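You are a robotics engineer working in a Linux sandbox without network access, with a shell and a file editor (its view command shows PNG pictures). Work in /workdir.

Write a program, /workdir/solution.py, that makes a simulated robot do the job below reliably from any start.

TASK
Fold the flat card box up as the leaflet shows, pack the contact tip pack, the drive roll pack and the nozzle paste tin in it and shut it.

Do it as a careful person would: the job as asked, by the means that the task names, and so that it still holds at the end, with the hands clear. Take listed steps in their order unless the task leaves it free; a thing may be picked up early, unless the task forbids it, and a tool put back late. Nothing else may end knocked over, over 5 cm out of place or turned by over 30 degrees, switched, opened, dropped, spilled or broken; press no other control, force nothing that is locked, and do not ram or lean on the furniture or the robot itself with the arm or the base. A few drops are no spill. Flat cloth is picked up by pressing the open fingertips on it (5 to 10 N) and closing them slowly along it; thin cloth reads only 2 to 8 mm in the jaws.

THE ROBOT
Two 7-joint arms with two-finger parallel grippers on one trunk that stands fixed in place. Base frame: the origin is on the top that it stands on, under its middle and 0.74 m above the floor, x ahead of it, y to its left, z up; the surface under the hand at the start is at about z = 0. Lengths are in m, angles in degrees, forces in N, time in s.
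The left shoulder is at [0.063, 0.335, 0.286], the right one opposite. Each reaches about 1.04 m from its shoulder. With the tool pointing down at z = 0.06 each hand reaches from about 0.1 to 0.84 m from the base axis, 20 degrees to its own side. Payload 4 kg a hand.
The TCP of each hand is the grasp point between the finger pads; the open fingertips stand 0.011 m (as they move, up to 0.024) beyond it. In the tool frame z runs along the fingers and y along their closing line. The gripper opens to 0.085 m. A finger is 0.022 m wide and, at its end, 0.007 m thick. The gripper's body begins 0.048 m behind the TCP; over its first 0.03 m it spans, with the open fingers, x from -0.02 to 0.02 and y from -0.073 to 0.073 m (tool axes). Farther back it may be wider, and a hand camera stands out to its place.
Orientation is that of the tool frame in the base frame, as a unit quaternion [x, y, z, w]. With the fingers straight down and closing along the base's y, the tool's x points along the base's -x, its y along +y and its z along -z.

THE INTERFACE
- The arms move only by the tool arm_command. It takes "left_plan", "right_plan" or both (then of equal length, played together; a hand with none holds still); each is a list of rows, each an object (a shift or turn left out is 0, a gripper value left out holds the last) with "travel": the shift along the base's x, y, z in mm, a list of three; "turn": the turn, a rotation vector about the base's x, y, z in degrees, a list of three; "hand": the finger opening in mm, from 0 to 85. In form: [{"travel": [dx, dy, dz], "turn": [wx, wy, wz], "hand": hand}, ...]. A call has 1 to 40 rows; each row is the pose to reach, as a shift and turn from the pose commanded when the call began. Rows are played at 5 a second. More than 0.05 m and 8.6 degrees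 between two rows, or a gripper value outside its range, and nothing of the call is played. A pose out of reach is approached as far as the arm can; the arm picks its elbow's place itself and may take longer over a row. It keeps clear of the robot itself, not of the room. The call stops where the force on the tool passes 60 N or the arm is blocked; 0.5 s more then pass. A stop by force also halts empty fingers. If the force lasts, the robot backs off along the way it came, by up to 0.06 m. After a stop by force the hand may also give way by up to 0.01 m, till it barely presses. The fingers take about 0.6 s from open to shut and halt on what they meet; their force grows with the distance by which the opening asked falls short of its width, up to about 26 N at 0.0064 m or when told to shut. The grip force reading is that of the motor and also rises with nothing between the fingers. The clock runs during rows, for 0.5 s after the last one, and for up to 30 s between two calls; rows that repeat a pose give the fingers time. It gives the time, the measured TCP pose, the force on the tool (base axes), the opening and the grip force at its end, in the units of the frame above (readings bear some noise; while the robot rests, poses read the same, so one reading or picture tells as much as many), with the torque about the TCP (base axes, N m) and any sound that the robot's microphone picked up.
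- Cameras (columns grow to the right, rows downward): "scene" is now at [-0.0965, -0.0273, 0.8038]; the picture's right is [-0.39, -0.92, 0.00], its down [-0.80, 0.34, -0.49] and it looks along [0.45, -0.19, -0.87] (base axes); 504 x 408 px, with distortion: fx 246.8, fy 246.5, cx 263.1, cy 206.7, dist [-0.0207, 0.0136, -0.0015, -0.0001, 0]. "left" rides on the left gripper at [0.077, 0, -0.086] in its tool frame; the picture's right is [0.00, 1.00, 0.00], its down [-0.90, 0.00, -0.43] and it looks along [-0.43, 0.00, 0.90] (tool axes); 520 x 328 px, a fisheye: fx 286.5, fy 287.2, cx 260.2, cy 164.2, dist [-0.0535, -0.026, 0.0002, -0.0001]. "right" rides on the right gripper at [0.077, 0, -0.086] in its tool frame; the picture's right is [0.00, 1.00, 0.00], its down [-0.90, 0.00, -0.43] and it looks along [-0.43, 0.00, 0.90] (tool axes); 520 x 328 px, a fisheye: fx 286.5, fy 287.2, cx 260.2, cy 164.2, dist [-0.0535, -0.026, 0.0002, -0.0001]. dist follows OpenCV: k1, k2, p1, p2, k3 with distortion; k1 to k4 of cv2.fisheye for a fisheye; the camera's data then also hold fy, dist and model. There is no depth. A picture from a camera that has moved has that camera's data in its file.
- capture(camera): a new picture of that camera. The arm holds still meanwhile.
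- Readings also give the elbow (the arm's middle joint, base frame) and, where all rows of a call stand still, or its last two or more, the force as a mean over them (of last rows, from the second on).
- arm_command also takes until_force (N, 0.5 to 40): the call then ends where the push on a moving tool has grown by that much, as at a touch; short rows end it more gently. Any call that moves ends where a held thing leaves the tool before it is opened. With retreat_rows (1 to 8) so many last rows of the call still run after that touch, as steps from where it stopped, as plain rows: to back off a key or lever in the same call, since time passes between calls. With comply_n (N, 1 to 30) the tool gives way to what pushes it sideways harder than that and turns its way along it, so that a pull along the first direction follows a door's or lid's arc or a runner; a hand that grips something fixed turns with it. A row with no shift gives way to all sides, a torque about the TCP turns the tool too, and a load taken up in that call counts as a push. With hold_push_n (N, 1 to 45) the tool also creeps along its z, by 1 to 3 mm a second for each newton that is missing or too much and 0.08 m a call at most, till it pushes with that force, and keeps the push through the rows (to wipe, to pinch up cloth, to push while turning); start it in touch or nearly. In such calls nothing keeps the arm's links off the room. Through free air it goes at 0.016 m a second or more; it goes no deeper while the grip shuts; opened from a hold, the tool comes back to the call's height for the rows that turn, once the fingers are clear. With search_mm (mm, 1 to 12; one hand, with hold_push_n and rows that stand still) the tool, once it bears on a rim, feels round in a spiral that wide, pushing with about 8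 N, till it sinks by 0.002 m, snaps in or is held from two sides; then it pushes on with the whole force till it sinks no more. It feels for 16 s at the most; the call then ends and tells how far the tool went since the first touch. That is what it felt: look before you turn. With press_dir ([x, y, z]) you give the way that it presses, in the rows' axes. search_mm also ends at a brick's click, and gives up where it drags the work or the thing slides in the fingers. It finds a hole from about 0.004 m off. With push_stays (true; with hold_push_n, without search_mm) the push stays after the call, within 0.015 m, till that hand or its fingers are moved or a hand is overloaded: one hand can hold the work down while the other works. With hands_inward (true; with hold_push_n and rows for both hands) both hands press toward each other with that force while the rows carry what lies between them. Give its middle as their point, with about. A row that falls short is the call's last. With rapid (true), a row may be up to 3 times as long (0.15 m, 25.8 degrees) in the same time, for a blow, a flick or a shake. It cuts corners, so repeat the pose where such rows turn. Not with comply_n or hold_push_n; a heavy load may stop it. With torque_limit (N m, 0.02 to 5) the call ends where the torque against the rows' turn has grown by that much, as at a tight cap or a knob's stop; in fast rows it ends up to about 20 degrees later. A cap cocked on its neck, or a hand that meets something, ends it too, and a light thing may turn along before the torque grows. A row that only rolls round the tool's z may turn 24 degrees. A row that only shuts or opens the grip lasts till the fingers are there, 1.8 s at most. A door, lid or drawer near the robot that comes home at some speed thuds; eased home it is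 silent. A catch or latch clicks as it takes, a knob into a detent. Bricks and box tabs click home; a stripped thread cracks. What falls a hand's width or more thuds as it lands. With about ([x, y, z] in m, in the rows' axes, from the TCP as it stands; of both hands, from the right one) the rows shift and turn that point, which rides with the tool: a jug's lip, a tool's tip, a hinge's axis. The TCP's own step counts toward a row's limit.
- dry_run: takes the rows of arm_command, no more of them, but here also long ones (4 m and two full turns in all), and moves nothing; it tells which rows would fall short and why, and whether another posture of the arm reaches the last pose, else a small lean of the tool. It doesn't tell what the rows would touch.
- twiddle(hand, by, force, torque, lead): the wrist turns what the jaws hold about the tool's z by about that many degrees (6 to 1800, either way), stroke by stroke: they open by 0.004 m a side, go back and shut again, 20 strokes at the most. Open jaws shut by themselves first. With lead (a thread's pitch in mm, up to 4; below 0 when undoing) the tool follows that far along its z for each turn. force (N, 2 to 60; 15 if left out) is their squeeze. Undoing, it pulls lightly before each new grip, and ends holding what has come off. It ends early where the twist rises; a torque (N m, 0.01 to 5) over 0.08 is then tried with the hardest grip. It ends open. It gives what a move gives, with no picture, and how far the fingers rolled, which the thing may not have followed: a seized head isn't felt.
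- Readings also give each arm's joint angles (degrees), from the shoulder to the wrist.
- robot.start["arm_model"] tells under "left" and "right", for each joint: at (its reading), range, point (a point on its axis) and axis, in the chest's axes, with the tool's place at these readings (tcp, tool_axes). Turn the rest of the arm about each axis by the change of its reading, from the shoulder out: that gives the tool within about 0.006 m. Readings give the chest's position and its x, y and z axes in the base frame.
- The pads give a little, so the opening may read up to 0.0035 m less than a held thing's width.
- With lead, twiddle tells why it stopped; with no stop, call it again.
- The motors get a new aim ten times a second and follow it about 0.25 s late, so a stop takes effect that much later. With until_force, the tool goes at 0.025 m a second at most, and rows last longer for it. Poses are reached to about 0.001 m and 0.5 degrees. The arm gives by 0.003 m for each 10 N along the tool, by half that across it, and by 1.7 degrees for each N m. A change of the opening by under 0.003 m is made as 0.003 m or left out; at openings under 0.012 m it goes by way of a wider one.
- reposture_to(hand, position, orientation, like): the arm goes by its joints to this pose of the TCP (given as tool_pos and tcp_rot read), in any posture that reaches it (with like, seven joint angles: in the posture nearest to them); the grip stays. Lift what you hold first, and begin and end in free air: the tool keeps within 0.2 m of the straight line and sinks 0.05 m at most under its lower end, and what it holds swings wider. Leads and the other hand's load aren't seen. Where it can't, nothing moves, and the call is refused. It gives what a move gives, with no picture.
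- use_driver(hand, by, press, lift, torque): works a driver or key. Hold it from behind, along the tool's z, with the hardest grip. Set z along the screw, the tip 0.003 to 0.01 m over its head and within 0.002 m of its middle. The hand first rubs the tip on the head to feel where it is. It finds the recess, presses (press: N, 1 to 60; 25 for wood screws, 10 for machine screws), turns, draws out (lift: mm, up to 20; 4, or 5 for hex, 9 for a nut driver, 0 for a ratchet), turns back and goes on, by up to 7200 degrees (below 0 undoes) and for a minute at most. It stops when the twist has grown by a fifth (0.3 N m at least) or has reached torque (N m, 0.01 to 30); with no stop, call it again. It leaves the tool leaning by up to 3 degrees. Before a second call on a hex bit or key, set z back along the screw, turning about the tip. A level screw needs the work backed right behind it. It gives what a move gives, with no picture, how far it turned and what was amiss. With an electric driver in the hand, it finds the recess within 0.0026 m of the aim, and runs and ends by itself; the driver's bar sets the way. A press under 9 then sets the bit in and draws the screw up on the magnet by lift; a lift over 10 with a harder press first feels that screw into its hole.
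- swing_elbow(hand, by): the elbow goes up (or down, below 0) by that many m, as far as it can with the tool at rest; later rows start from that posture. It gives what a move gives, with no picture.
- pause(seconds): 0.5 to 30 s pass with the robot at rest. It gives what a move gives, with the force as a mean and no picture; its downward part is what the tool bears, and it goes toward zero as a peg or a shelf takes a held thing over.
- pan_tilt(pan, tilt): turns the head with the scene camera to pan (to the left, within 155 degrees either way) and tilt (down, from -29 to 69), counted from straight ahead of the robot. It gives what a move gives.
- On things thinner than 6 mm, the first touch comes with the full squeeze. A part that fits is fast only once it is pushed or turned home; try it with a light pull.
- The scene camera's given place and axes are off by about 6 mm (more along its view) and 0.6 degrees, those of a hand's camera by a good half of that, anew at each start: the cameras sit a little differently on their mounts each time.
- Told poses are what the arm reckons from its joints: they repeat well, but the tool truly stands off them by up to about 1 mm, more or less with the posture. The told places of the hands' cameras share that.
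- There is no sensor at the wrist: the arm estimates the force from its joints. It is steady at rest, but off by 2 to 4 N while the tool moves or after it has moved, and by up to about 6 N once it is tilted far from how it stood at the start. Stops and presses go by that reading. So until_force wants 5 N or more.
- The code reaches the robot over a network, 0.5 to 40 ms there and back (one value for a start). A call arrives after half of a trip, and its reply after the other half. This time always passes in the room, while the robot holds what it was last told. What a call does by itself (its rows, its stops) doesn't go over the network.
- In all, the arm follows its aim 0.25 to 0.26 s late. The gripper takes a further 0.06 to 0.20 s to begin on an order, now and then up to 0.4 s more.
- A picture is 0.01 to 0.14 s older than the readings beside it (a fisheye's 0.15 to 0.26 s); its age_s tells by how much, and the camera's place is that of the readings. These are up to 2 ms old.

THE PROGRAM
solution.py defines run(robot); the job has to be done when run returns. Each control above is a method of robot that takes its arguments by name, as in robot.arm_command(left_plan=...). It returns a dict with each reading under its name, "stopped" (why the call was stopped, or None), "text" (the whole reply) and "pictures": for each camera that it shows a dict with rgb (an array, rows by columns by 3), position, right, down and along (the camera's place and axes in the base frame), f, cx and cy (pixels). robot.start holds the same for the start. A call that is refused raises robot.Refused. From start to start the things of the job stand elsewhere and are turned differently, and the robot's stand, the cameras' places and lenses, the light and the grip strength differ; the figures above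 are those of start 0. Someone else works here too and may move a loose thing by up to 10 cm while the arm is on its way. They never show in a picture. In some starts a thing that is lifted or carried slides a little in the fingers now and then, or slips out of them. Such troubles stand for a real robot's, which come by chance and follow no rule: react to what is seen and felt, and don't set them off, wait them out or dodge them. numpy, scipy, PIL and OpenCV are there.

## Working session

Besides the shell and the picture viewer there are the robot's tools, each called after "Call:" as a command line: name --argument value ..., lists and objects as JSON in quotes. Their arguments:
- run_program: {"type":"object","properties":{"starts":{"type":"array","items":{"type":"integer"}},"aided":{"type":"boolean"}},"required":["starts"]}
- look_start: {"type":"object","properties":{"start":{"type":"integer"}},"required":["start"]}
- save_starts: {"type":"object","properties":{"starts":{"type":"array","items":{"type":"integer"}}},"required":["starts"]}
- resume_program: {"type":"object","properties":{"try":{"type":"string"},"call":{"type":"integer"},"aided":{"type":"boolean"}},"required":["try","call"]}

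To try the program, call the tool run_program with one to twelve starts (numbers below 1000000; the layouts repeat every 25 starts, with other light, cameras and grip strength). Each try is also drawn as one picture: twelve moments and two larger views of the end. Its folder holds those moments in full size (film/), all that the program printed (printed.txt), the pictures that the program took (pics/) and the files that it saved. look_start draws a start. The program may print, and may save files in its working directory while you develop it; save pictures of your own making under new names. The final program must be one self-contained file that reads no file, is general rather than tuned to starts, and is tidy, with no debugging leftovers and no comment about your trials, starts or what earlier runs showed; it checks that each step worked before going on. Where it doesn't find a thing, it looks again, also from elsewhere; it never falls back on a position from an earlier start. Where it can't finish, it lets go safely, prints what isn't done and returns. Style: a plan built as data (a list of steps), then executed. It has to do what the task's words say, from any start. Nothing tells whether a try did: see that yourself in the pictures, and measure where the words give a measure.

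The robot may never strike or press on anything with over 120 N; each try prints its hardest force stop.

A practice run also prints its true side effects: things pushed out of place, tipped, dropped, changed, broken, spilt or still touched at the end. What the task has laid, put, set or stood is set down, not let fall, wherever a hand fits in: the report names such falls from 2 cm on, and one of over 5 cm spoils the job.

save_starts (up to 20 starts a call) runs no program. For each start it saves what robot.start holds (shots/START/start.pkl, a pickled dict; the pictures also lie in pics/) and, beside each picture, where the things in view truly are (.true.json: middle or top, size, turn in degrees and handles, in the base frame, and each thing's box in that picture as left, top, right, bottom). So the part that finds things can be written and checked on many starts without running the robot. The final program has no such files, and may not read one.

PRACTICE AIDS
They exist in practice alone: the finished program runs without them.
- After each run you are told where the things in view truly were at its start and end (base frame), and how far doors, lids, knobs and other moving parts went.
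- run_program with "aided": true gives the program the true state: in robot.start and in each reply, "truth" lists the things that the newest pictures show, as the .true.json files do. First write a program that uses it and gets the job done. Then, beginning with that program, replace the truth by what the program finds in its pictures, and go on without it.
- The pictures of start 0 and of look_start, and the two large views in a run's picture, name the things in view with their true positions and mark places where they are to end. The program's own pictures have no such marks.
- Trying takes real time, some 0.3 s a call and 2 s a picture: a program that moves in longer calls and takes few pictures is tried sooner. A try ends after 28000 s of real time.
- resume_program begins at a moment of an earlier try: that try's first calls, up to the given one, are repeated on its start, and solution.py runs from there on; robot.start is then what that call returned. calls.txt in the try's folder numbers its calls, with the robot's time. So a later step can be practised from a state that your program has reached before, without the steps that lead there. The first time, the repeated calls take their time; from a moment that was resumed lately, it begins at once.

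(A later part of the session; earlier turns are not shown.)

```bash
cd /workdir; cp final_v4.py solution.py; cat src/f1_view.py
```

```text
# ---------------------------------------------------------------- pictures

TABLE_WARMTH, CARD_WARMTH = -0.235, 0.43     # log of red over blue, against neutral grey
WARMTH_BINS = np.linspace(-1, 1, 201)


class Camera:
    """What has been learned about one camera: its colour cast and how it sits on its mount."""

    def __init__(self, columns):
        self.columns, self.mount, self.votes = columns, np.eye(4), np.zeros(len(WARMTH_BINS) - 1)

    def cast(self, warmths):
        """The warmth of neutral grey, told from where grey, table and card cluster in all pictures so far."""
        self.votes += np.histogram(warmths, WARMTH_BINS)[0]
        votes, casts = np.sqrt(ndimage.gaussian_filter1d(self.votes, 2)), np.arange(-0.16, 0.27, 0.005)
        fit = sum(np.interp(casts + known, WARMTH_BINS[1:] - 0.005, votes) for known in (TABLE_WARMTH, 0, CARD_WARMTH))
        return casts[fit.argmax()]


class View:
    """One picture, with what its pixels look like."""

    def __init__(self, camera, picture, scene, balls, radii):
        self.camera, self.lens, self.scene, self.trim = camera, picture, scene, np.eye(4)
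        self.told = pose(1000 * np.array(picture["position"]), np.column_stack([picture[k] for k in ("right", "down", "along")]))
        self.rgb = np.asarray(picture["rgb"], np.float32)
        red, green, blue = np.moveaxis(np.log(cv2.GaussianBlur(self.rgb, (0, 0), 0.7) + 2), -1, 0)
        self.shade, self.light = green, np.exp(green) / np.percentile(np.exp(green), 85)
        cast = camera.cast((red - blue)[self.light > 0.4])
        self.warmth, self.green = red - blue - cast, green - (red + blue) / 2
        self.table = (np.abs(self.warmth + 0.3) < 0.15) & (np.abs(self.green) < 0.07) & (self.light > 0.25)
        self.card = (self.warmth > 0.24) & (self.warmth < 1.2) & (np.abs(self.green - 0.07) < 0.12) & (self.light > 0.1)
        self.hidden = self.covered(self.ball_rims(balls, radii))
        self.shown = 1 - self.hidden.astype(np.float32)
        self.kind = (self.card.astype(np.float32) - self.table) * self.shown

    @property
    def frame(self):
        return self.told @ self.camera.mount @ self.trim

    def leaflet_pixels(self):
        corners = np.vstack([LEAFLET_FACE, LEAFLET_FACE[:2] * vec(1, -1, 1)]) * 1.03
        return self.covered([apply(self.scene.leaflet, np.vstack([np.linspace(a, b, 12) for a, b in product(corners, corners)]))])

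    def blind_pixels(self):
        """Where the robot or the leaflet hides the bench."""
        return self.hidden | self.leaflet_pixels()

    @cached_property
    def backdrop(self):
        """Like kind, but without the card that the leaflet's drawings show."""
        return np.where(self.leaflet_pixels() & self.card, 0, self.kind)

    @cached_property
    def tints(self):
        """For each item, how strongly the pixels show its colour and no other's; they count as coloured from 1 on."""
        tints = np.array([(item.tint[0] * self.warmth + item.tint[1] * self.green) / item.tint[2] for item in ITEMS.values()])
        return dict(zip(ITEMS, tints * (tints == tints.max(0)) * (self.light > 0.04)))

    @cached_property
    def plain(self):
        """The pixels that show neither table, card nor an item's colour."""
        return ~(self.table | self.card | (sum(self.tints.values()) > 1))

    def project(self, points):
        """Pixels for points in the base frame; far off the picture for points that are out of view."""
        x, y, z = np.moveaxis(unapply(self.frame, points), -1, 0)
        lens, k, off_axis = self.lens, self.lens["dist"], np.hypot(x, y) + 1e-9
        angle = np.arctan2(off_axis, z)
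        if lens["model"] == "fisheye":
            square = angle * angle
            scale = angle * (1 + square * (k[0] + square * (k[1] + square * (k[2] + square * k[3])))) / off_axis
            u, v = x * scale, y * scale
        else:
            x, y = x / np.maximum(z, 1), y / np.maximum(z, 1)
            square = x * x + y * y
            scale = 1 + square * (k[0] + square * (k[1] + square * k[4]))
            u = x * scale + 2 * k[2] * x * y + k[3] * (square + 2 * x * x)
            v = y * scale + 2 * k[3] * x * y + k[2] * (square + 2 * y * y)
        return np.stack([np.where(angle < 1.02, lens["cx"] + lens["f"] * u, -999), lens["cy"] + lens["fy"] * v], -1)

    @staticmethod
    def read(image, pixels, outside=0):
        return ndimage.map_coordinates(np.asarray(image, np.float32), [pixels[..., 1], pixels[..., 0]], order=1, cval=outside)

    def at(self, image, points, outside=0):
        return self.read(image, self.project(points), outside)

    def ball_rims(self, balls, radii):
        far = norm(balls - self.frame[:3, 3]) > radii + 25
        balls, radii = balls[far], radii[far]
        sight = unit(balls - self.frame[:3, 3])
        across = unit(np.cross(sight, self.frame[:3, 0] + 0.01))
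        cosine, sine = cos_sin(np.arange(0, 360, 20)[:, None, None])
        return np.swapaxes(balls + radii[:, None] * (cosine * across + sine * np.cross(sight, across)), 0, 1)

    def covered(self, clouds):
        """The pixels inside the outlines of some clouds of points."""
        mask = np.zeros(self.light.shape, np.uint8)
        for cloud in clouds:
            pixels = self.project(cloud)
            pixels = pixels[pixels[:, 0] > -999].round().astype(np.int32)
            if len(pixels) > 2:
                cv2.fillConvexPoly(mask, cv2.convexHull(pixels), 1)
        return mask > 0


def seek(views, evidence, points, weights, origin, reach, swing):
    """The frame near the origin where weighted points gather most evidence, and the mean that they gather there."""
    size = norm(points).max()
    step = max(min(max(reach) / 4, size / 10), max(reach) / 20)
    spin = min(np.degrees(step / size) * 1.7, 12)
    evidence = [np.asarray(image, np.float32) for image in evidence]
    xs, ys, yaws = [np.arange(-(limit // pitch), limit // pitch + 1) * pitch
                    for limit, pitch in zip((*reach, swing), (step, step, spin))]
    while True:
        frames = grid_frames(origin, xs, ys, yaws).reshape(-1, 4, 4)
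        scores = np.concatenate([sum(view.at(image, placed(part, points)) for view, image in zip(views, evidence)) @ weights
                                 for part in np.array_split(frames, len(frames) // 2000 + 1)])
        origin = frames[scores.argmax()]
        if step < 1.2:
            return origin, scores.max() / np.abs(weights).sum()
        step, spin = step / 2, spin / 2
        xs = ys = np.arange(-3, 4) * step
        yaws = np.arange(-3, 4) * spin if swing else [0]


def patch(xs, ys, z=0):
    return np.stack(np.broadcast_arrays(np.asarray(xs, float)[:, None], ys, z), -1).reshape(-1, 3)


def bench_points(scene, pitch, z=0):
    return apply(scene.bench, patch(*[np.arange(-half, half, pitch) for half in scene.bench_half], z))


def find_bench(views):
    """The frame and half sizes of the blue top. Its back is the long side along which the dark wall stands."""
    steps = np.arange(-1300, 1300, 6)
    points = patch(steps, steps)
    votes = sum(view.at((2 * (view.table & (view.warmth < -0.17)) - 1) * ~view.hidden, points) for view in views)
    labels = ndimage.label(ndimage.binary_opening(votes.reshape(len(steps), -1) > 0.3, np.ones((7, 7))))[0].ravel()
    points = points[(labels > 0) & (np.bincount(labels)[labels] > 700)]
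    if not len(points):
        raise Trouble("the bench is not in sight")

    def extent(yaw):
        return np.percentile(unapply(flat_pose(0, 0, yaw), points)[:, :2], (0.3, 99.7), axis=0) + vec(-4, 4)[:, None]

    def hugging(yaw):
        (low, high), local = extent(yaw), unapply(flat_pose(0, 0, yaw), points)[:, :2]
        return np.clip(24 - np.minimum(local - low, high - local).min(1), 0, 24).sum()

    yaw = max(np.arange(0, 90, 0.5), key=hugging)
    yaw += 90 * np.diff(extent(yaw), axis=0).argmax()
    low, high = extent(yaw)
    middle, half = flat_pose(0, 0, yaw) @ flat_pose(*(low + high) / 2, 0), (high - low) / 2
    beyond = patch(np.linspace(-half[0], half[0], 40), half[1] + vec(30, 60))
    return min((middle, middle @ flat_pose(0, 0, 180)), key=lambda frame: np.nanmedian(
        [view.at(view.light, apply(frame, beyond), np.nan) for view in views])), half


def leaflet_points(xs, shares):
    """Points of the leaflet's face, by how far up it they are."""
    return np.vstack([patch(xs, LEAFLET_FACE[0, 1:2] + share * (LEAFLET_FACE[2, 1] - LEAFLET_FACE[0, 1]), share * LEAFLET_FACE[2, 2])
                      for share in shares])


def find_leaflet(views, origin, reach, swing):
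    """Fits the leaning board to the cream pixels, with none before it, above it or beside its front corners."""
    evidence = []
    for view in views:
        cream = np.clip((cv2.GaussianBlur(view.warmth, (0, 0), 1) - 0.02) / 0.03, -0.3, 1) * np.where(view.card, 0.3, 1)
        evidence.append(np.where(view.table | (view.light < 0.45), -1, cream) * ~view.hidden)
    across = np.r_[-205, -195, np.linspace(-180, 180, 7), 195, 205]
    inside = np.vstack([leaflet_points(across, (0.015, 0.05, 0.12, 0.3, 0.5, 0.7, 0.88, 0.95, 0.985)),
                        patch(across[[0, 1, -2, -1]], vec(-40, 20, 70, 88))])
    outside = np.vstack([patch(across, vec(-103, -115)), leaflet_points(across, (1.02, 1.06)),
                         leaflet_points((-228, -216, 216, 228), (0, 0.03))])
    weights = np.r_[np.ones(len(inside)), -np.ones(len(outside))]
    return seek(views, evidence, np.vstack([inside, outside]), weights, origin, reach, swing)[0]


def face_points(angles, spacing):
    """Points spread over the faces of all panels, in the box frame."""
    frames, grid = panel_frames(angles), patch(np.arange(-6, 7) * spacing, np.arange(-186, 318, spacing), CARD / 2)
    inside = (PANEL_PLANES[..., :3] @ grid.T - PANEL_PLANES[..., 3:]).max(1) < -0.5
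    return np.vstack([apply(frames[name], grid[chosen]) for name, chosen in zip(PANELS, inside)])


def find_box(views, scene):
    """For each quarter turn of the box in its present shape, the place where it covers most card and least table."""
    evidence = [(view.card - 2.0 * view.table) * ~view.blind_pixels() for view in views]
    spots, points = bench_points(scene, 12), face_points(scene.angles, 22)
    card = spots[np.any([view.at(image, spots) > 0.5 for view, image in zip(views, evidence)], 0)]
    if len(card) < 30:
        raise Trouble("the box is not in sight")
    middle = pose(points.mean(0) * vec(1, 1, 0))
    origins = [flat_pose(*np.median(card, 0)[:2], yaw) for yaw in range(0, 360, 90)]
    return [seek(views, evidence, unapply(middle, points), np.ones(len(points)), origin, (130, 130), 45)[0] @ np.linalg.inv(middle)
            for origin in origins]


def item_points(item, grow, z):
    """Points round an item, so far outside its outline."""
    half = item.size[:2] / 2 + grow
    if item.round:
        return np.column_stack([*(half[:, None] * cos_sin(np.arange(0, 360, 20))), np.full(18, z)])
    shares = np.linspace(-1, 1, 5)
    return np.vstack([patch(half[0] * shares, half[1] * vec(-1, 1), z), patch(half[0] * vec(-1, 1), half[1] * shares[1:-1], z)])


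def item_skin(item, grow, low):
    return np.vstack([item_points(item, grow, z) for z in (low, item.size[2])])


def find_upturned(views, item, spots):
    """The frame of a tin that shows its silver base near one of the spots, or None."""
    points = np.vstack([item_points(item, grow, item.size[2]) for grow in (-15, -4, 0)])
    weights, spots = np.repeat([1, 1, -2], len(points) // 3), spots * vec(1, 1, 0)
    for view in views:
        silver = ndimage.gaussian_filter(np.where(view.plain & (view.light > 0.5), 1.0, -1.0), 0.7) * ~view.blind_pixels()
        start = spots[(view.at(silver, spots[:, None] + points) @ weights).argmax()]
        frame, score = seek([view], [silver], points, weights, pose(start), (8, 8), 0)
        log_fit_item(score)
        if score > 0.5:
            return frame
    return None


def fit_item(views, evidence, item, origin, tumbled):
    """The frame near the origin in which the item matches the evidence, or None. One that has tumbled may stand on edge."""
    def cover(frame, low):
        return sum(image[view.covered([apply(frame, item_skin(item, 0, low))])].sum() for view, image in zip(views, evidence))

    inside = np.vstack([item_skin(item, -2, item.bright_from + 2), item_points(item, -9, item.size[2])])
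    outside = item_skin(item, 3, item.bright_from)
    weights = np.r_[np.ones(len(inside)), np.full(len(outside), -0.5)]
    frame, score = seek(views, evidence, np.vstack([inside, outside]), weights, origin, (28, 28), 90 * (not item.round))
    best, found = (1.1 * cover(frame, item.bright_from), frame) if score > 0.15 * len(views) else (0, None)
    for lie in item.on_edge() if tumbled else ():
        skin = apply(lie, item_skin(item, -1.5, 1.5))
        frame, score = seek(views, evidence, skin, np.ones(len(skin)), origin, (60, 60), 90)
        log_fit_item(score / len(views), cover(frame @ lie, 0), best)
        if score > 0.15 * len(views) and cover(frame @ lie, 0) > best:
            best, found = cover(frame @ lie, 0), frame @ lie
    return found


def find_item(views, name, spots, tumbled):
    """The item's frame, if it shows near one of the spots: as a patch of its colour and size, or, having tumbled, by its base."""
    item = ITEMS[name]
    frame = find_upturned(views, item, spots) if tumbled and item.round else None
    blind = [view.blind_pixels() for view in views]
    colours = [(view.tints[name] > 1) & ~mask for view, mask in zip(views, blind)]
    votes = sum(view.at(ndimage.uniform_filter(colour * 1.0, 5), spots) for view, colour in zip(views, colours))
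    if frame is not None or votes.max() < 0.15:
        return frame
    start = np.median(spots[(norm(spots - spots[votes.argmax()]) < 50) & (votes > 0.3 * votes.max())], 0)
    ranges = vec(*[norm(view.frame[:3, 3] - start) / (view.at(~mask, start[None])[0] + 0.01) for view, mask in zip(views, blind)])
    near = [k for k in ranges.argsort()[:2] if ranges[k] < 1.5 * ranges.min()]
    evidence = [ndimage.gaussian_filter(np.select([colours[k], views[k].plain], [1, 0.7], -1), 1.2) * ~blind[k] for k in near]
    return fit_item([views[k] for k in near], evidence, item, pose(start * vec(1, 1, 0)), tumbled)
```

```bash
cd /workdir; cat src/f3_eyes.py src/h_cell.py
```

```text
# ---------------------------------------------------------------- keeping track of things

HEAD = vec(-120, 0, 800)
PANS = (-144, -72, 0, 72, 144)


class Eyes:
    """Keeps the scene up to date from the cameras."""

    def __init__(self, rig, scene):
        self.rig, self.scene, self.tracker = rig, scene, Tracker(scene)
        self.loose = set()     # creases that have been folded and are free to swing
        self.unseen = {}       # creases that have been worked and not seen since, with their angles before
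        self.lost = True       # whether the box has to be looked for afresh
        self.handled = False   # whether it has been handled since the last look
        self.last_seen = {}    # where each item was last found
        self.faced, self.panorama = None, []

    def picture(self, camera):
        hiding = {hand: np.r_[:10] if hand == camera else np.r_[:len(BALL_RADII)] for hand in HANDS}
        balls = np.vstack([np.column_stack([self.rig.body(hand), BALL_RADII])[hiding[hand]] for hand in HANDS] + [TRUNK_BALLS])
        balls = np.vstack([balls] + [(*self.rig.aim[hand][:3, 3], 42) for hand in HANDS if self.rig.is_holding(hand)])
        reply = self.rig.call("capture", camera=camera)
        log_picture(self, camera, reply)
        return View(self.tracker.cameras[camera], reply["pictures"][camera], self.scene, balls[:, :3], balls[:, 3] + 3)

    def turn_head(self, pan, tilt):
        self.rig.take(self.rig.call("pan_tilt", pan=float(np.clip(pan, -150, 150)), tilt=float(min(tilt, 68))))

    def look(self, point, hands):
        """Pictures from the hands and from the head, which turns toward the point."""
        if self.faced is None or norm(point - self.faced) > 150:
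            x, y, z = point - HEAD
            self.turn_head(np.degrees(np.arctan2(y, x)), np.degrees(np.arctan2(-z, np.hypot(x, y))))
            self.faced = point
        self.rig.wait(0.5)
        return [self.picture(camera) for camera in (*hands, "scene")]

    def look_round(self):
        self.faced, self.panorama = None, []
        for pan in PANS:
            self.turn_head(pan, 58)
            self.rig.wait(0.5)
            self.panorama.append(self.picture("scene"))

    def survey(self):
        """Finds the bench, the leaflet, the box and those items that the head can see."""
        scene = self.scene
        self.look_round()
        if scene.bench is None:
            scene.bench, scene.bench_half = find_bench(self.panorama)
            scene.leaflet = find_leaflet(self.panorama, scene.bench, scene.bench_half - 90, 40)
        self.note_items(self.panorama, [name for name in ITEMS if scene.box is None])
        self.place_box_afresh()

    def sharpen(self):
        """Goes over the first pictures again, once it is known how the cameras sit."""
        self.scene.bench, self.scene.bench_half = find_bench(self.panorama[:len(PANS)])
        self.scene.leaflet = find_leaflet(self.panorama, self.scene.leaflet, (100, 100), 15)
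        self.note_items(self.panorama)

    def doubt(self, shift, yaw, expected=()):
        """Takes note that the box has been handled, and of the angles that this was meant to leave."""
        self.handled, self.tracker.spread = True, self.tracker.widened(shift, yaw, dict.fromkeys(self.loose, 3.5))
        for name in expected:
            self.unseen.setdefault(name, self.scene.angles.get(name, 0))
            self.tracker.settle(name, expected[name], 3)
            self.loose.add(name)

    def forget(self):
        """Has everything looked for afresh."""
        self.lost = True
        self.scene.items.clear()

    def lock(self, angles):
        """Takes note of creases that are now held at known angles."""
        for name, angle in angles.items():
            self.tracker.settle(name, angle, 0.6)
            self.unseen.pop(name, None)
            self.loose.discard(name)

    def trial(self, views, box, expected, shift, creases):
        """A fit that begins with a search over the whole range of the creases, given with their earlier angles."""
        guesses = [{**expected, **{name: before + share * (expected[name] - before) for name, before in creases.items()}}
                   for share in np.linspace(1, 0, 9 if creases else 1)]
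        angles, leads = max(guesses, key=lambda angles: agreement(views, box, angles) + 2 * CLEAR_LEAD * (angles is guesses[0])), {}
        for name in sorted(creases, key=CREASES.index):
            angles[name], leads[name] = scan_crease(views, box, angles, name, 360)
        spread = self.tracker.widened(shift, shift / 4, {name: 3 if lead > CLEAR_LEAD else 8 for name, lead in leads.items()})
        return self.tracker.fit(views, box, angles, spread), leads

    def trials(self, views, boxes, shifts):
        """Rounds of fits from these places, which take ever less for granted."""
        expected = self.scene.angles
        doubtful = {**{name: expected[name] for name in self.loose}, **self.unseen}
        for shift, creases in [(shift, self.unseen) for shift in shifts] + [(6, doubtful)]:
            yield [self.trial(views, box, expected, shift, creases) for box in boxes]
        if self.unseen:
            rough = [rough_fit(views, box, expected, list(self.unseen)) for box in boxes]
            yield [self.trial(views, box, angles, 4, {name: angles[name] for name in doubtful}) for box, angles in rough]

    def locate(self, views, boxes, shifts):
        """Takes over the best fit of the box to the views; the box is lost if none matches them."""
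        fits = []
        for trials in self.trials(views, boxes, shifts):
            fits += trials
            fit, leads = max(fits, key=lambda trial: trial[0].match - 0.003 * len(trial[1]))
            if fit.match > 0.88:
                break
        self.lost = fit.match < 0.8
        if not self.lost:
            self.tracker.adopt(fit)
            for name in leads:
                angle, lead = scan_crease(views, fit.box, fit.angles, name, 18)
                self.tracker.settle(name, angle, 2 if lead > CLEAR_LEAD else 8)
                if min(lead, leads[name] + 2) > CLEAR_LEAD:
                    self.unseen.pop(name, None)
        log_leads(self, leads, fit)
        log_box(self, f'{len(boxes)}x{len(fits)//len(boxes)}')

    def place_box_afresh(self):
        """Finds the box in the head's pictures, whichever way round it lies."""
        views = sorted(self.panorama, key=lambda view: -view.at(view.card, bench_points(self.scene, 20)).sum())[:2]
        self.locate(views, find_box(views, self.scene), [12])
        self.handled = True
        if self.lost:
            raise Trouble("the box does not look as it should")

    def watch_box(self, hands, within=np.inf):
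        """Sees where the box is and how it is folded; it is a setback if it is not within so much of where it was."""
        before = self.scene.box
        views, self.handled = self.look(apply(before, 60 * Y), hands), False
        self.locate(views, [before], [1.5, 12])
        if self.lost or apart(before, self.scene.box) @ vec(1, 2) > within:
            raise Trouble("the box is not where it was")
        self.check_items(views)
        return views

    def note_items(self, views, names=ITEMS):
        """Looks for the items all over the bench; gives those that it finds."""
        spots = bench_points(self.scene, 8, 14)
        found = {name: find_item(views, name, spots[self.scene.inset(spots) > 25]) for name in names}
        found = {name: frame for name, frame in found.items() if frame is not None and self.scene.inset(frame[:3, 3]) > 0}
        self.scene.items.update(found)
        self.last_seen.update(found)
        log_items(self, found)
        return found

    def check_items(self, views):
        """Forgets an item's place if the table is bare there, and looks for it again."""
        for name, frame in list(self.scene.items.items()):
            if max(view.at(-view.kind, apply(frame, item_points(ITEMS[name], -9, 9))).mean() for view in views) > 0.75:
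                del self.scene.items[name]
                log('   gone', name)
                self.note_items(views, [name])

    def spot_item(self, name, point, hands):
        return name in self.note_items(self.look(point, hands), [name])

    def watch_item(self, name, hand, within):
        """How the item's place differs from what was known, as a shift and turn; it is a setback if that is much."""
        before = self.scene.place_of(name)
        del self.scene.items[name]
        if not self.spot_item(name, before[:3, 3], [hand]):
            raise Trouble(f"the {name} is no longer there")
        now = ITEMS[name].likeness(self.scene.items[name], before)
        if np.any(apart(before, now) > vec(within, 20)):
            raise Trouble(f"the {name} is not where it was")
        return now @ np.linalg.inv(before)

    def item_in_box(self, name):
        """The item's frame in the box frame, if it is seen to lie in the box."""
        box = self.scene.box
        found = find_item(self.look(box[:3, 3], HANDS), name, apply(box, patch(*[np.arange(-64, 65, 8)] * 2, 17)))
        return None if found is None else np.linalg.inv(box) @ found

    def likely_places(self, name):
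        """Where the head saw most of the item's colour, then the middles of the parts of the bench that it did not see bare."""
        scene, spots = self.scene, bench_points(self.scene, 10, 9)
        spots = spots[(scene.distance(spots) > 15) & (scene.inset(spots) > 30)]
        tint = np.max([view.at(view.tints[name] * ~view.blind_pixels(), spots) for view in self.panorama], 0)
        places = [spots[tint.argmax()]]
        bare = np.max([view.at(-view.kind, spots) for view in self.panorama], 0)
        spots = spots[(bare < 0.5) & (scene.box_distance(spots) > 20)][::2]
        while len(spots) and len(places) < 9:
            near = norm(spots[:, None] - spots) < 170
            cluster = near[near.sum(1).argmax()]
            places.append(spots[cluster].mean(0))
            spots = spots[~cluster]
        return places
# ---------------------------------------------------------------- getting box and hands into place

class Cell:
    """The robot at its bench."""

    def __init__(self, robot):
        self.rig, self.scene = Rig(robot), Scene()
        self.eyes = Eyes(self.rig, self.scene)
        self.shape = {}      # the angles that the steps done so far are meant to leave
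        self.packed = {}     # the items in the box, in the box frame
        # Each hand first looks at the blank from two sides, which shows how its camera sits.
        self.first_looks = [(hand, None) for hand in HANDS]

    def lift(self, hand, height=80):
        """Takes the load off the hand and raises it clear of the box, aslant if the arm cannot go straight up."""
        rig, here = self.rig, self.rig.measured(hand)
        if here[2, 3] > height - 5:
            return
        with suppress(OutOfReach):
            return rig.move(hand, here, shifted(here, 5 * Z), shifted(here, (height - here[2, 3]) * Z), step=15)
        shifts = np.array([turn(Z, bearing) @ vec(side, 0, height - rig.aim[hand][2, 3])
                           for side in (25, 50) for bearing in range(0, 360, 45)])
        bodies = rig.body(hand) + shifts[:, None]
        room = np.minimum((self.scene.distance(bodies) - BALL_RADII).min(1), body_gap(bodies, rig.body(OTHER[hand])[None])[:, 0])
        for k in np.argsort(norm(shifts) - np.minimum(room, 20) * 2):
            if room[k] > 0 and rig.can_shift(hand, shifts[k]):
                with suppress(OutOfReach):
                    return rig.nudge(hand, shifts[k], step=15)

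    def park(self, hand, bodies):
        """Takes the arm to the nearest resting place on its own side that is well clear of the bodies."""
        side = np.sign(SHOULDER[hand][1])
        rests = [Way(pose(SHOULDER[hand] * vec(1, 1, 0) + turn(Z, side * bearing) @ vec(radius, 0, 0) + height * Z,
                          upright(turn(Z, side * bearing + spin) @ X))[None], 85)
                 for radius, height, bearing, spin in product((240, 330, 450), (200, 340), range(-100, 141, 20), range(0, 360, 90))]
        postures = np.array([way.joints[0] for way in rate(hand, rests, np.eye(4), self.scene) if way.merit > 0.8])
        gap = body_gap(body_balls(hand, postures, 85), np.concatenate([bodies, self.rig.body(OTHER[hand])[None]])).min(1)
        cost = norm((postures - self.rig.posture(hand)) * Router.WEIGHTS) + 3 * np.maximum(100 - gap, 0)
        for _ in range(6):
            posture = postures[cost.argmin()]
            if self.rig.travel(hand, posture, self.scene, 400):
                return
            cost += np.maximum(120 - 2 * norm((postures - posture) * Router.WEIGHTS), 0)
        raise NoRoute(f"the {hand} arm has no way to a resting place")

    def go(self, *ways):
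        """Takes the arms to where their ways begin; an arm that has none gets out of the way."""
        for hand in HANDS:
            self.lift(hand)
        for attempt in range(3):
            with suppress(NoRoute):
                if attempt == 2:
                    self.stand_clear()
                for way in ways[::-1] if attempt or len(ways) == 1 else ():
                    other, bodies = OTHER[way.hand], body_balls(way.hand, way.joints, way.opening)
                    if attempt or body_gap(bodies, self.rig.body(other)[None]).min() < 45:
                        self.park(other, bodies)
                for order in (ways, ways[::-1])[:len(ways)]:
                    if all(self.rig.travel(way.hand, way.joints[0], self.scene, 1500 if attempt else 300) for way in order):
                        return
        raise NoRoute("there is no free route for the arms")

    def stand_clear(self):
        """Takes both arms away from where they are, and out of the head's sight of the box."""
        for hand in HANDS:
            self.lift(hand, 170)
        box = self.scene.box
        sight = [] if box is None else [np.linspace(HEAD, apply(box, y * Y), len(BALL_RADII)) for y in (-90, 200)]
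        waiting = [] if self.scene.bench is None else list(HANDS)
        for hand in HANDS + HANDS[:1]:
            if hand in waiting:
                with suppress(NoRoute):
                    self.park(hand, np.array(sight or [self.rig.body(hand)]))
                    waiting.remove(hand)

    def view(self, point, distance, hands=HANDS, unlike=None):
        """Takes a hand to where its camera looks down on the point, turned away from an earlier view; gives the way."""
        ways = viewing_ways(point, distance)
        if unlike:
            ways = [replace(way, cost=way.cost + 0.6 * way.poses[0][:3, 0] @ unlike.poses[0][:3, 0]) for way in ways]
        way = best_single(ways, np.eye(4), self.scene, hands)
        if way:
            self.go(way)
            self.rig.grip(way.hand, way.opening)
        return way

    def take_stock(self):
        """Looks for all that is not known well enough to go on."""
        eyes = self.eyes
        if eyes.lost:
            if eyes.panorama:
                self.stand_clear()
            eyes.survey()
        while self.first_looks:
            hand, unlike = self.first_looks[0]
            way = self.view(apply(self.scene.box, 65 * Y), 330, [hand], unlike)
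            self.first_looks[:1] = [(hand, way)] if way and not unlike else []
            eyes.panorama.append(eyes.watch_box([hand])[0])
            if not self.first_looks:
                eyes.sharpen()
        if eyes.handled:
            eyes.watch_box(HANDS)
        for name in ITEMS:
            if name not in self.scene.items and name not in self.packed:
                self.search(name)
        for name, frame in list(self.scene.items.items()):
            if "front" in self.shape and np.abs(unapply(self.scene.box, frame[:3, 3])).max() < 68:
                self.packed[name] = np.linalg.inv(self.scene.box) @ self.scene.items.pop(name)

    def search(self, name):
        """Looks for the item where it last was, then with the head, and then wherever the bench has not been seen bare."""
        def is_near(point):
            way = self.view(point, 330)
            return way and self.eyes.spot_item(name, point, [way.hand])

        if name in self.eyes.last_seen and is_near(self.eyes.last_seen.pop(name)[:3, 3]):
            return
        self.stand_clear()
        self.eyes.look_round()
        if not self.eyes.note_items(self.eyes.panorama, [name]) and not any(map(is_near, self.eyes.likely_places(name))):
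            raise Trouble(f"the {name} is nowhere to be seen")

    def inspect(self, creases):
        """Looks at the panels of these creases from close by and from several sides, as long as one is in doubt."""
        way = None
        for _ in range(3):
            name = next((name for name in creases if name in self.eyes.unseen), None)
            if name:
                middle = apply(self.scene.box @ panel_frames(self.scene.angles)[name], PANELS[name].outline.mean(0))
                log('   inspect', short(name))
                way = self.view(middle, 270, unlike=way)
                self.eyes.watch_box(HANDS)

    def grips(self):
        """Ways to take hold of the box for a slide, and whether they can turn it."""
        walls = [name for name in (("side", 1), ("side", -1), "front") if name in self.shape]
        return (pinching_ways(walls), True) if walls else (holding_ways((0,), (30, 55), [], (0, 12, 26)), False)

    def slide(self, goal):
        grips, pinch = self.grips()
        way = find_slide(self.scene.box, goal, grips, self.scene)
        if way is None:
            raise Trouble("the box cannot be slid to its place")
        log('slide', way.hand, round(way.merit, 2), unapply(self.scene.box, goal[:3, 3])[:2], round(wrap(yaw_of(goal) - yaw_of(self.scene.box))), 'pinch' if pinch else 'DRAG')
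        self.go(way)
        self.rig.grip(way.hand, way.opening)
        self.eyes.watch_box([way.hand], within=12)
        (slide_by_wall if pinch else drag_flat)(self.rig, way.hand, way.detail["grip"], self.scene.box, goal)
        self.scene.box = goal
        self.eyes.doubt(shift=10 if pinch else 40, yaw=3 if pinch else 8)
        self.eyes.watch_box([way.hand])

    def prepare(self, steps, later, choosy):
        """Picks one of the steps and how to do it. If none goes well where the box lies, slides it.

        A choosy search leaves out cramped places and awkward postures."""
        jobs, least = [step.job(self.shape, self.scene) for step in steps], 0.3 if choosy else FAIR
        for wanted in (GOOD, 0.3, least, least, least):
            choices = [job.choose(self.scene.box, self.scene) for job in jobs]
            step, choice = max(zip(steps, choices), key=lambda option: option[1].merit)
            if choice.merit > wanted or not jobs[0].moves_with_box:
                break
            shape = {name: angle for done in [self.shape] + [step.result for step in steps] for name, angle in done.items()}
            slides = Stations(self.scene, *self.grips()).find(
                jobs, [step.job(shape, self.scene) for step in later], max(choice.merit + 0.12, least), 28 * choosy)
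            if not slides:
                break
            for slide in slides:
                self.slide(slide.detail["goal"])
            choice = Choice()
        if choice.merit < least:
            return step, Choice()
        log('choice', step, round(choice.merit, 2), choice.work.hand, choice.work.poses[1][:3, 3], choice.work.poses[1][:3, 2], *(['hold', choice.hold.poses[1][:3, 3], choice.hold.poses[1][:3, 2]] if choice.hold else []))
        return step, choice

    def take_hold(self, choice, force):
        """Brings both hands over the box, looks at it once more and presses it down with one of them."""
        rig, hold = self.rig, choice.hold
        self.go(hold, choice.work)
        rig.play({hand: [(rig.aim[hand], 0)] for hand in HANDS if rig.opening(hand) > 2} or {hold.hand: [rig.aim[hold.hand]]})
        self.eyes.watch_box(HANDS, within=12)
        rig.move(hold.hand, self.scene.box @ hold.poses[0], shifted(self.scene.box @ hold.poses[1], 6 * Z))
        rig.bear(hold.hand, self.scene.box @ hold.poses[1], -force * Z, 12)

    def let_go(self):
        """Frees both hands from whatever they touch or pinch. One that is in the other's way gets a second turn."""
        for hand in HANDS + HANDS[:1]:
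            with suppress(Trouble):
                if 1 < self.rig.opening(hand) < 15:
                    self.rig.move(hand, self.rig.measured(hand), (self.rig.measured(hand), 30))
                self.lift(hand)
```

```bash
cd /workdir; cat src/i_steps.py
```

```text
# ---------------------------------------------------------------- the steps

FLOOR_SPOTS = (-50, -25, 0, 25, 50)
LID_FOOTING = np.array([(-50, 150, 0), (50, 150, 0), (-50, 265, 0), (50, 265, 0)], float)


class Fold:
    """A step that folds part of the box with one hand while the other holds the box down."""
    press = 34
    result, accepted = {}, {}

    def __init__(self):
        self.jobs, self.tried = {}, False

    def job(self, shape, scene):
        key = frozenset(shape.items())
        if key not in self.jobs:
            self.jobs[key] = self.make_job(shape)
        return self.jobs[key]

    def crowding(self, scene):
        return {name for name, frame in scene.items.items() if apart(frame, scene.box)[0] < 420}

    def perform(self, cell, choice):
        self.tried = True
        choice.shun()
        cell.take_hold(choice, self.press)
        try:
            self.act(cell, choice, choice.work)
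        finally:
            cell.let_go()
            cell.eyes.doubt(shift=3, yaw=1.5, expected=self.result)

    def set_ajar(self, cell, choice, creases, crease, length, lift, enough):
        """Tips a panel up till it is seen to stand far enough off the table; the last of the creases is its own."""
        for _ in range(4):
            angles = {name: cell.scene.angles.get(name, 0) for name in creases}
            angle = sum(angles.values())
            if angle >= enough:
                return
            tip_up(cell.rig, choice.work.hand, Stroke(choice.work, cell.scene.box), crease, length, angle * (angle > 5), lift)
            cell.let_go()
            cell.eyes.doubt(shift=3, yaw=1.5, expected={**angles, creases[-1]: enough + 8})
            cell.take_hold(choice, self.press)
        raise Trouble("the finger keeps slipping off the card's edge")

    def is_done(self, cell):
        cell.inspect(self.accepted)
        return self.tried and all(low <= cell.scene.angles.get(name, 0) <= high for name, (low, high) in self.accepted.items())


class RaiseSide(Fold):
    def __init__(self, sx):
        super().__init__()
        self.panel, self.ears = ("side", sx), [("ear", sx, sy) for sy in (1, -1)]
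        self.result = {self.panel: 90, **dict.fromkeys(self.ears, -38)}
        self.accepted = {self.panel: (84, 102)}

    def __str__(self):
        return f"raise the {'right' if self.panel[1] > 0 else 'left'} side"

    def make_job(self, shape):
        states = [{**shape, self.panel: side, **dict.fromkeys(self.ears, ear)}
                  for side, ear in ((10, 0), (25, 0), (45, 0), (90, 0), (115, 0), (140, 0), (155, -60), (120, -30), (90, -30))]
        return Job(lifting_ways(self.panel, WALL_HEIGHT, (0, -30, 30), [(10, 35), (-22, 22), (30, 80)]),
                   holding_ways(FLOOR_SPOTS, (-30, 0, 30), states), states)

    def act(self, cell, choice, work):
        self.set_ajar(cell, choice, [self.panel], 0, WALL_HEIGHT, 70, 20)
        fold_over(cell.rig, work.hand, Stroke(work, cell.scene.box), WALL_HEIGHT, 159, 5)


class FoldEar(Fold):
    def __init__(self, sx, sy):
        super().__init__()
        self.panel = ("ear", sx, sy)
        self.result, self.accepted = {self.panel: 90}, {self.panel: (80, 115)}

    def __str__(self):
        return f"fold the {'right' if self.panel[1] > 0 else 'left'} {'back' if self.panel[2] > 0 else 'front'} ear in"

    def make_job(self, shape):
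        states = [{**shape, self.panel: angle} for angle in (-28, 0, 45, 90, 130, 170)]
        return Job(ear_ways(*self.panel[1:]), holding_ways(FLOOR_SPOTS, (-45, 0, 45), states), states)

    def act(self, cell, choice, work):
        fold_ear(cell.rig, work.hand, work, cell.scene.box)


class RollFront(Fold):
    result = {"front": 89.5, "top": 81.5, "inner": 97.5}
    accepted = {"front": (84, 96)}

    def __str__(self):
        return "roll the front wall over the ears and lock it"

    def make_job(self, shape):
        states = [{**shape, "front": front, "top": top, "inner": top}
                  for front, top in ((0, 6), (12, 15), (45, 10), (90, 0), (90, 25), (90, 45), (90, 70))]
        keys = [(60, 70), (-20, 85), (68, 24, 24), (0, 58, 24), (-5, 20, -13), (-3, 85)]
        return Job(lifting_ways("front", -INNER_EDGE - WALL_Y, (0, -15, 15), keys, 50),
                   holding_ways((-25, 0, 25), (0, 25, 45), states), states)

    def act(self, cell, choice, work):
        front, top, inner = [cell.scene.angles.get(name, 0) for name in self.result]
        curled = front >= 32 and top + inner > 80
        if front < 32:
            self.set_ajar(cell, choice, list(self.result), -INNER_EDGE - WALL_Y - 55, 55, 84, 30)
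            swing_front(cell.rig, work.hand, Stroke(work, cell.scene.box))
        if not curled:
            iron_top(cell.rig, work.hand, Stroke(work, cell.scene.box))
        lock_front(cell.rig, work.hand, Stroke(work, cell.scene.box), CATCH if curled else GATHER)

    def is_done(self, cell):
        if cell.rig.clicks < 2:
            cell.inspect(self.result)
        elif super().is_done(cell):
            cell.eyes.lock({**dict.fromkeys(cell.shape, 90), **self.result})
            return True
        return False


class CreaseBack(Fold):
    result = {"back": 6, "lid": 9, "flap": 42}
    accepted = {"flap": (20, 75)}
    raised = False

    def __str__(self):
        return "fold the back wall up and lay the lid back"

    def make_job(self, shape):
        creases = ((0, 0), (14, 56), (52, 39), (90, 22), (55, 18))
        states = [{**shape, "back": back, "lid": lid, "flap": 90 - back - lid} for back, lid in creases + ((7, 9), (0, 26), (30, 15))]
        keys = [tuple(lid_point(back, lid, FLAP_Y - LID_Y) + (-4, 22)) for back, lid in creases]
        return Job(lifting_ways("back", FLAP_Y + TUCK - WALL_Y, (0, -25, 25), keys, 50),
                   holding_ways((-25, 0, 25), (-25, 0, 25), states), states, LID_FOOTING)

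    def act(self, cell, choice, work):
        raise_back(cell.rig, work.hand, PadStroke(work, cell.scene.box))
        self.raised = True

    def is_done(self, cell):
        return self.raised and super().is_done(cell)


class FoldLidEdge(Fold):
    """Folds a wing or the flap, with the lid pressed flat."""

    def __init__(self, name, panel, slides, overfold, rest, accepted):
        super().__init__()
        self.panel, self.name, self.slides, self.overfold = panel, name, slides, overfold
        self.result, self.accepted = {panel: rest}, {panel: accepted}

    def __str__(self):
        return self.name

    def make_job(self, shape):
        states = [{**shape, "back": 2 * ("back" in shape), "lid": 0, self.panel: angle} for angle in np.linspace(15, self.overfold, 5)]
        return Job(lifting_ways(self.panel, TUCK, self.slides, [(10, 30), (-22, 18), (30, 80)]),
                   holding_ways(FLOOR_SPOTS, (170, 185, 200, 220), states), states, LID_FOOTING)

    def act(self, cell, choice, work):
        self.set_ajar(cell, choice, [self.panel], 0, TUCK, 70, 20)
        fold_over(cell.rig, work.hand, Stroke(work, cell.scene.box), TUCK, self.overfold, 5)


class ShutLid(Fold):
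    press = 9
    result = {"back": 89, "lid": 92, "flap": 87}
    accepted = {"back": (84, 96), "lid": (85, 100)}

    def __str__(self):
        return "shut the lid and tuck it in"

    def make_job(self, shape):
        creases = ((7, 9), (30, 25), (50, 35), (72, 40), (90, 90))
        return Job(pushing_ways(), tucking_ways(), [{**shape, "back": back, "lid": lid} for back, lid in creases])

    def act(self, cell, choice, work):
        shut_lid(cell.rig, work.hand, Stroke(work, cell.scene.box), Stroke(choice.hold, cell.scene.box))
        cell.rig.nudge(work.hand, 60 * Z)


class Carry:
    """A step that takes an item from one place to another."""
    result = {}

    def __init__(self, name):
        self.name, self.tried = name, []

    def perform(self, cell, choice):
        pick, place = choice.work, choice.work.detail["place"]
        self.tried.append((pick.hand, pick.detail["grasp"]))
        self.pick_up(cell, pick)
        try:
            cell.rig.nudge(pick.hand, 80 * Z, carrying=True)
            cell.go(place)
            self.deliver(cell, place)
        except Trouble:
            if self.is_held(cell.rig, pick):
                self.put_back(cell, pick)
            raise

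    def put_back(self, cell, pick):
        with suppress(Trouble):
            cell.go(pick)
        cell.rig.nudge(pick.hand, -cell.rig.aim[pick.hand][2, 3] * Z, step=6, until_force=6)
        cell.rig.grip(pick.hand, pick.opening)

    @staticmethod
    def is_held(rig, way):
        return abs(rig.opening(way.hand) - way.detail["width"]) < 8

    def pick_up(self, cell, pick):
        rig = cell.rig
        cell.go(pick)
        rig.grip(pick.hand, pick.opening)
        above, down = cell.eyes.watch_item(self.name, pick.hand, within=25) @ pick.poses
        rig.move(pick.hand, above, shifted(down, 30 * Z))
        rig.move(pick.hand, down, step=8, until_force=8)
        if rig.aim[pick.hand][2, 3] < down[2, 3] + 5:
            rig.grip(pick.hand, 0)
        del cell.scene.items[self.name]
        if not self.is_held(rig, pick):
            rig.grip(pick.hand, pick.opening)
            raise Trouble(f"the fingers did not close on the {self.name}")

    def set_down(self, cell, place, leeway):
        rig, hand, (above, down) = cell.rig, place.hand, cell.scene.box @ place.poses
        rig.move(hand, above, carrying=True)
        if self.is_held(rig, place):
            rig.move(hand, shifted(down, -1.5 * Z), step=6, until_force=6)
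        if not self.is_held(rig, place):
            raise Trouble(f"the {self.name} slipped out of the fingers")
        if rig.aim[hand][2, 3] > down[2, 3] + leeway:
            raise Trouble(f"the {self.name} met something on its way down")
        log('   placed', rig.opening(hand), rig.force(hand), rig.measured(hand)[:3, 3] - down[:3, 3])
        rig.grip(hand, place.opening)
        rig.move(hand, above)


class Pack(Carry):
    def __init__(self, name, slot):
        super().__init__(name)
        self.slot = pose([*slot, CARD], turn(Z, 90))

    def __str__(self):
        return f"pack the {self.name}"

    def job(self, shape, scene):
        return PackingJob(self.name, [(self.slot, 0)], [(1, lean) for lean in (0, -12, 12, -24, 24)], self.tried, shape, scene)

    def crowding(self, scene):
        return {name for name, frame in scene.items.items() if apart(frame, scene.place_of(self.name))[0] < 100}

    def deliver(self, cell, place):
        cell.eyes.watch_box([place.hand], within=12)
        self.set_down(cell, place, 24)
        cell.packed[self.name] = place.detail["item"]
        cell.eyes.doubt(shift=2, yaw=1)

    def is_done(self, cell):
        way = None
        for _ in range(3 if self.name in cell.packed else 0):
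            found = cell.eyes.item_in_box(self.name)
            if found is not None:
                log('   in box', found[:2, 3], round(yaw_of(found)))
                cell.packed[self.name] = found
                return True
            way = cell.view(cell.scene.box[:3, 3], 270, unlike=way)
        cell.packed.pop(self.name, None)
        return False


class SetAside(Carry):
    """Lays an item flat in a free place, if it leaves too little room for other work or lies too awkwardly to be packed."""
    moved = False

    def __str__(self):
        return f"set the {self.name} aside"

    def crowding(self, scene):
        return set()

    def job(self, shape, scene):
        spots = bench_points(scene, 60)
        spots = spots[(scene.inset(spots) > 70) & (scene.distance(spots + 20 * Z) > 90) & (norm(spots - scene.box[:3, 3]) > 500)]
        now = scene.place_of(self.name)
        flat = Rotation.from_rotvec(np.cross(now[:3, 2], Z) * np.pi / 2).as_matrix() @ now[:3, :3]
        places = [(np.linalg.inv(scene.box) @ pose(spot, flat), norm(spot - now[:3, 3]) / 2000) for spot in spots]
        job = PackingJob(self.name, places, list(product((0, 1), (0, -20, 20, -38, 38))), self.tried, shape, scene)
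        job.moves_with_box = False
        return job

    def deliver(self, cell, place):
        self.set_down(cell, place, 8)
        cell.scene.items[self.name], self.moved = cell.scene.box @ place.detail["item"], True

    def is_done(self, cell):
        return self.moved or self.name in cell.packed


def make_plan():
    """The stages in the leaflet's order. The steps of one stage may be done in any order."""
    return [
        [RaiseSide(sx) for sx in (1, -1)],
        [FoldEar(sx, sy) for sx in (1, -1) for sy in (1, -1)],
        [RollFront()],
        [FoldLidEdge("bend the lid's flap up as a handle", "flap", (0, -25, 25), 94, 48, (36, 80))],
        [CreaseBack()],
        [FoldLidEdge("fold the lid's right wing", ("wing", 1), (20, 0), 161, 92, (86, 105)),
         FoldLidEdge("fold the lid's left wing", ("wing", -1), (-20, 0), 161, 92, (86, 105)),
         FoldLidEdge("fold the lid's flap", "flap", (0, -25, 25), 120, 65, (58, 76))],
        [Pack("contact tip pack", (-30, -25))],
        [Pack("drive roll pack", (30, -18))],
        [Pack("nozzle paste tin", (-24, 41))],
        [ShutLid()]]


def next_step(cell, plan, unmoved):
    """The step to do now and how. Items that leave no room for it are first set aside, if they are unmoved."""
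    while True:
        crowding = plan[0][0].crowding(cell.scene) & unmoved
        step, choice = cell.prepare(plan[0], plan[1] if len(plan) > 1 else [], bool(crowding))
        if choice.work:
            return step, choice
        if crowding:
            plan.insert(0, [SetAside(name) for name in sorted(crowding)])
            unmoved -= crowding
        elif isinstance(step, SetAside):
            del plan[0]
        else:
            cell.eyes.forget()
            unmoved.update(ITEMS)
            raise Trouble(f"the hands cannot get into place to {step}")


MOST_ATTEMPTS = 9


def execute(cell, plan):
    """Works through the plan, taking each step out of it once it is seen to be done."""
    attempts, unmoved = 0, set(ITEMS)
    while plan and attempts <= MOST_ATTEMPTS:
        save_state(cell, plan)
        try:
            cell.take_stock()
            step = next((step for step in plan[0] if step.is_done(cell)), None)
            if step:
                print(f"Done: {step}")
                log('   at', cell.rig.reading['clock'], cpu())
                cell.shape.update(step.result)
                plan[0].remove(step)
                plan[:], attempts = [stage for stage in plan if stage], attempts - 1 if isinstance(step, SetAside) else 0
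                continue
            if attempts < MOST_ATTEMPTS:
                step, choice = next_step(cell, plan, unmoved)
                if step.tried:
                    print(f"Once more: {step}")
                step.perform(cell, choice)
        except (Trouble, ValueError) as trouble:     # the latter comes from a search with nothing to choose from
            print(f"Setback: {trouble}")
            cell.let_go()
        attempts += 1


def run(robot):
    cell, plan = Cell(robot), make_plan()
    execute(cell, plan)
    with suppress(Trouble, ValueError):
        cell.stand_clear()
    for stage in plan:
        for step in stage:
            print(f"Not done: {step}")
```

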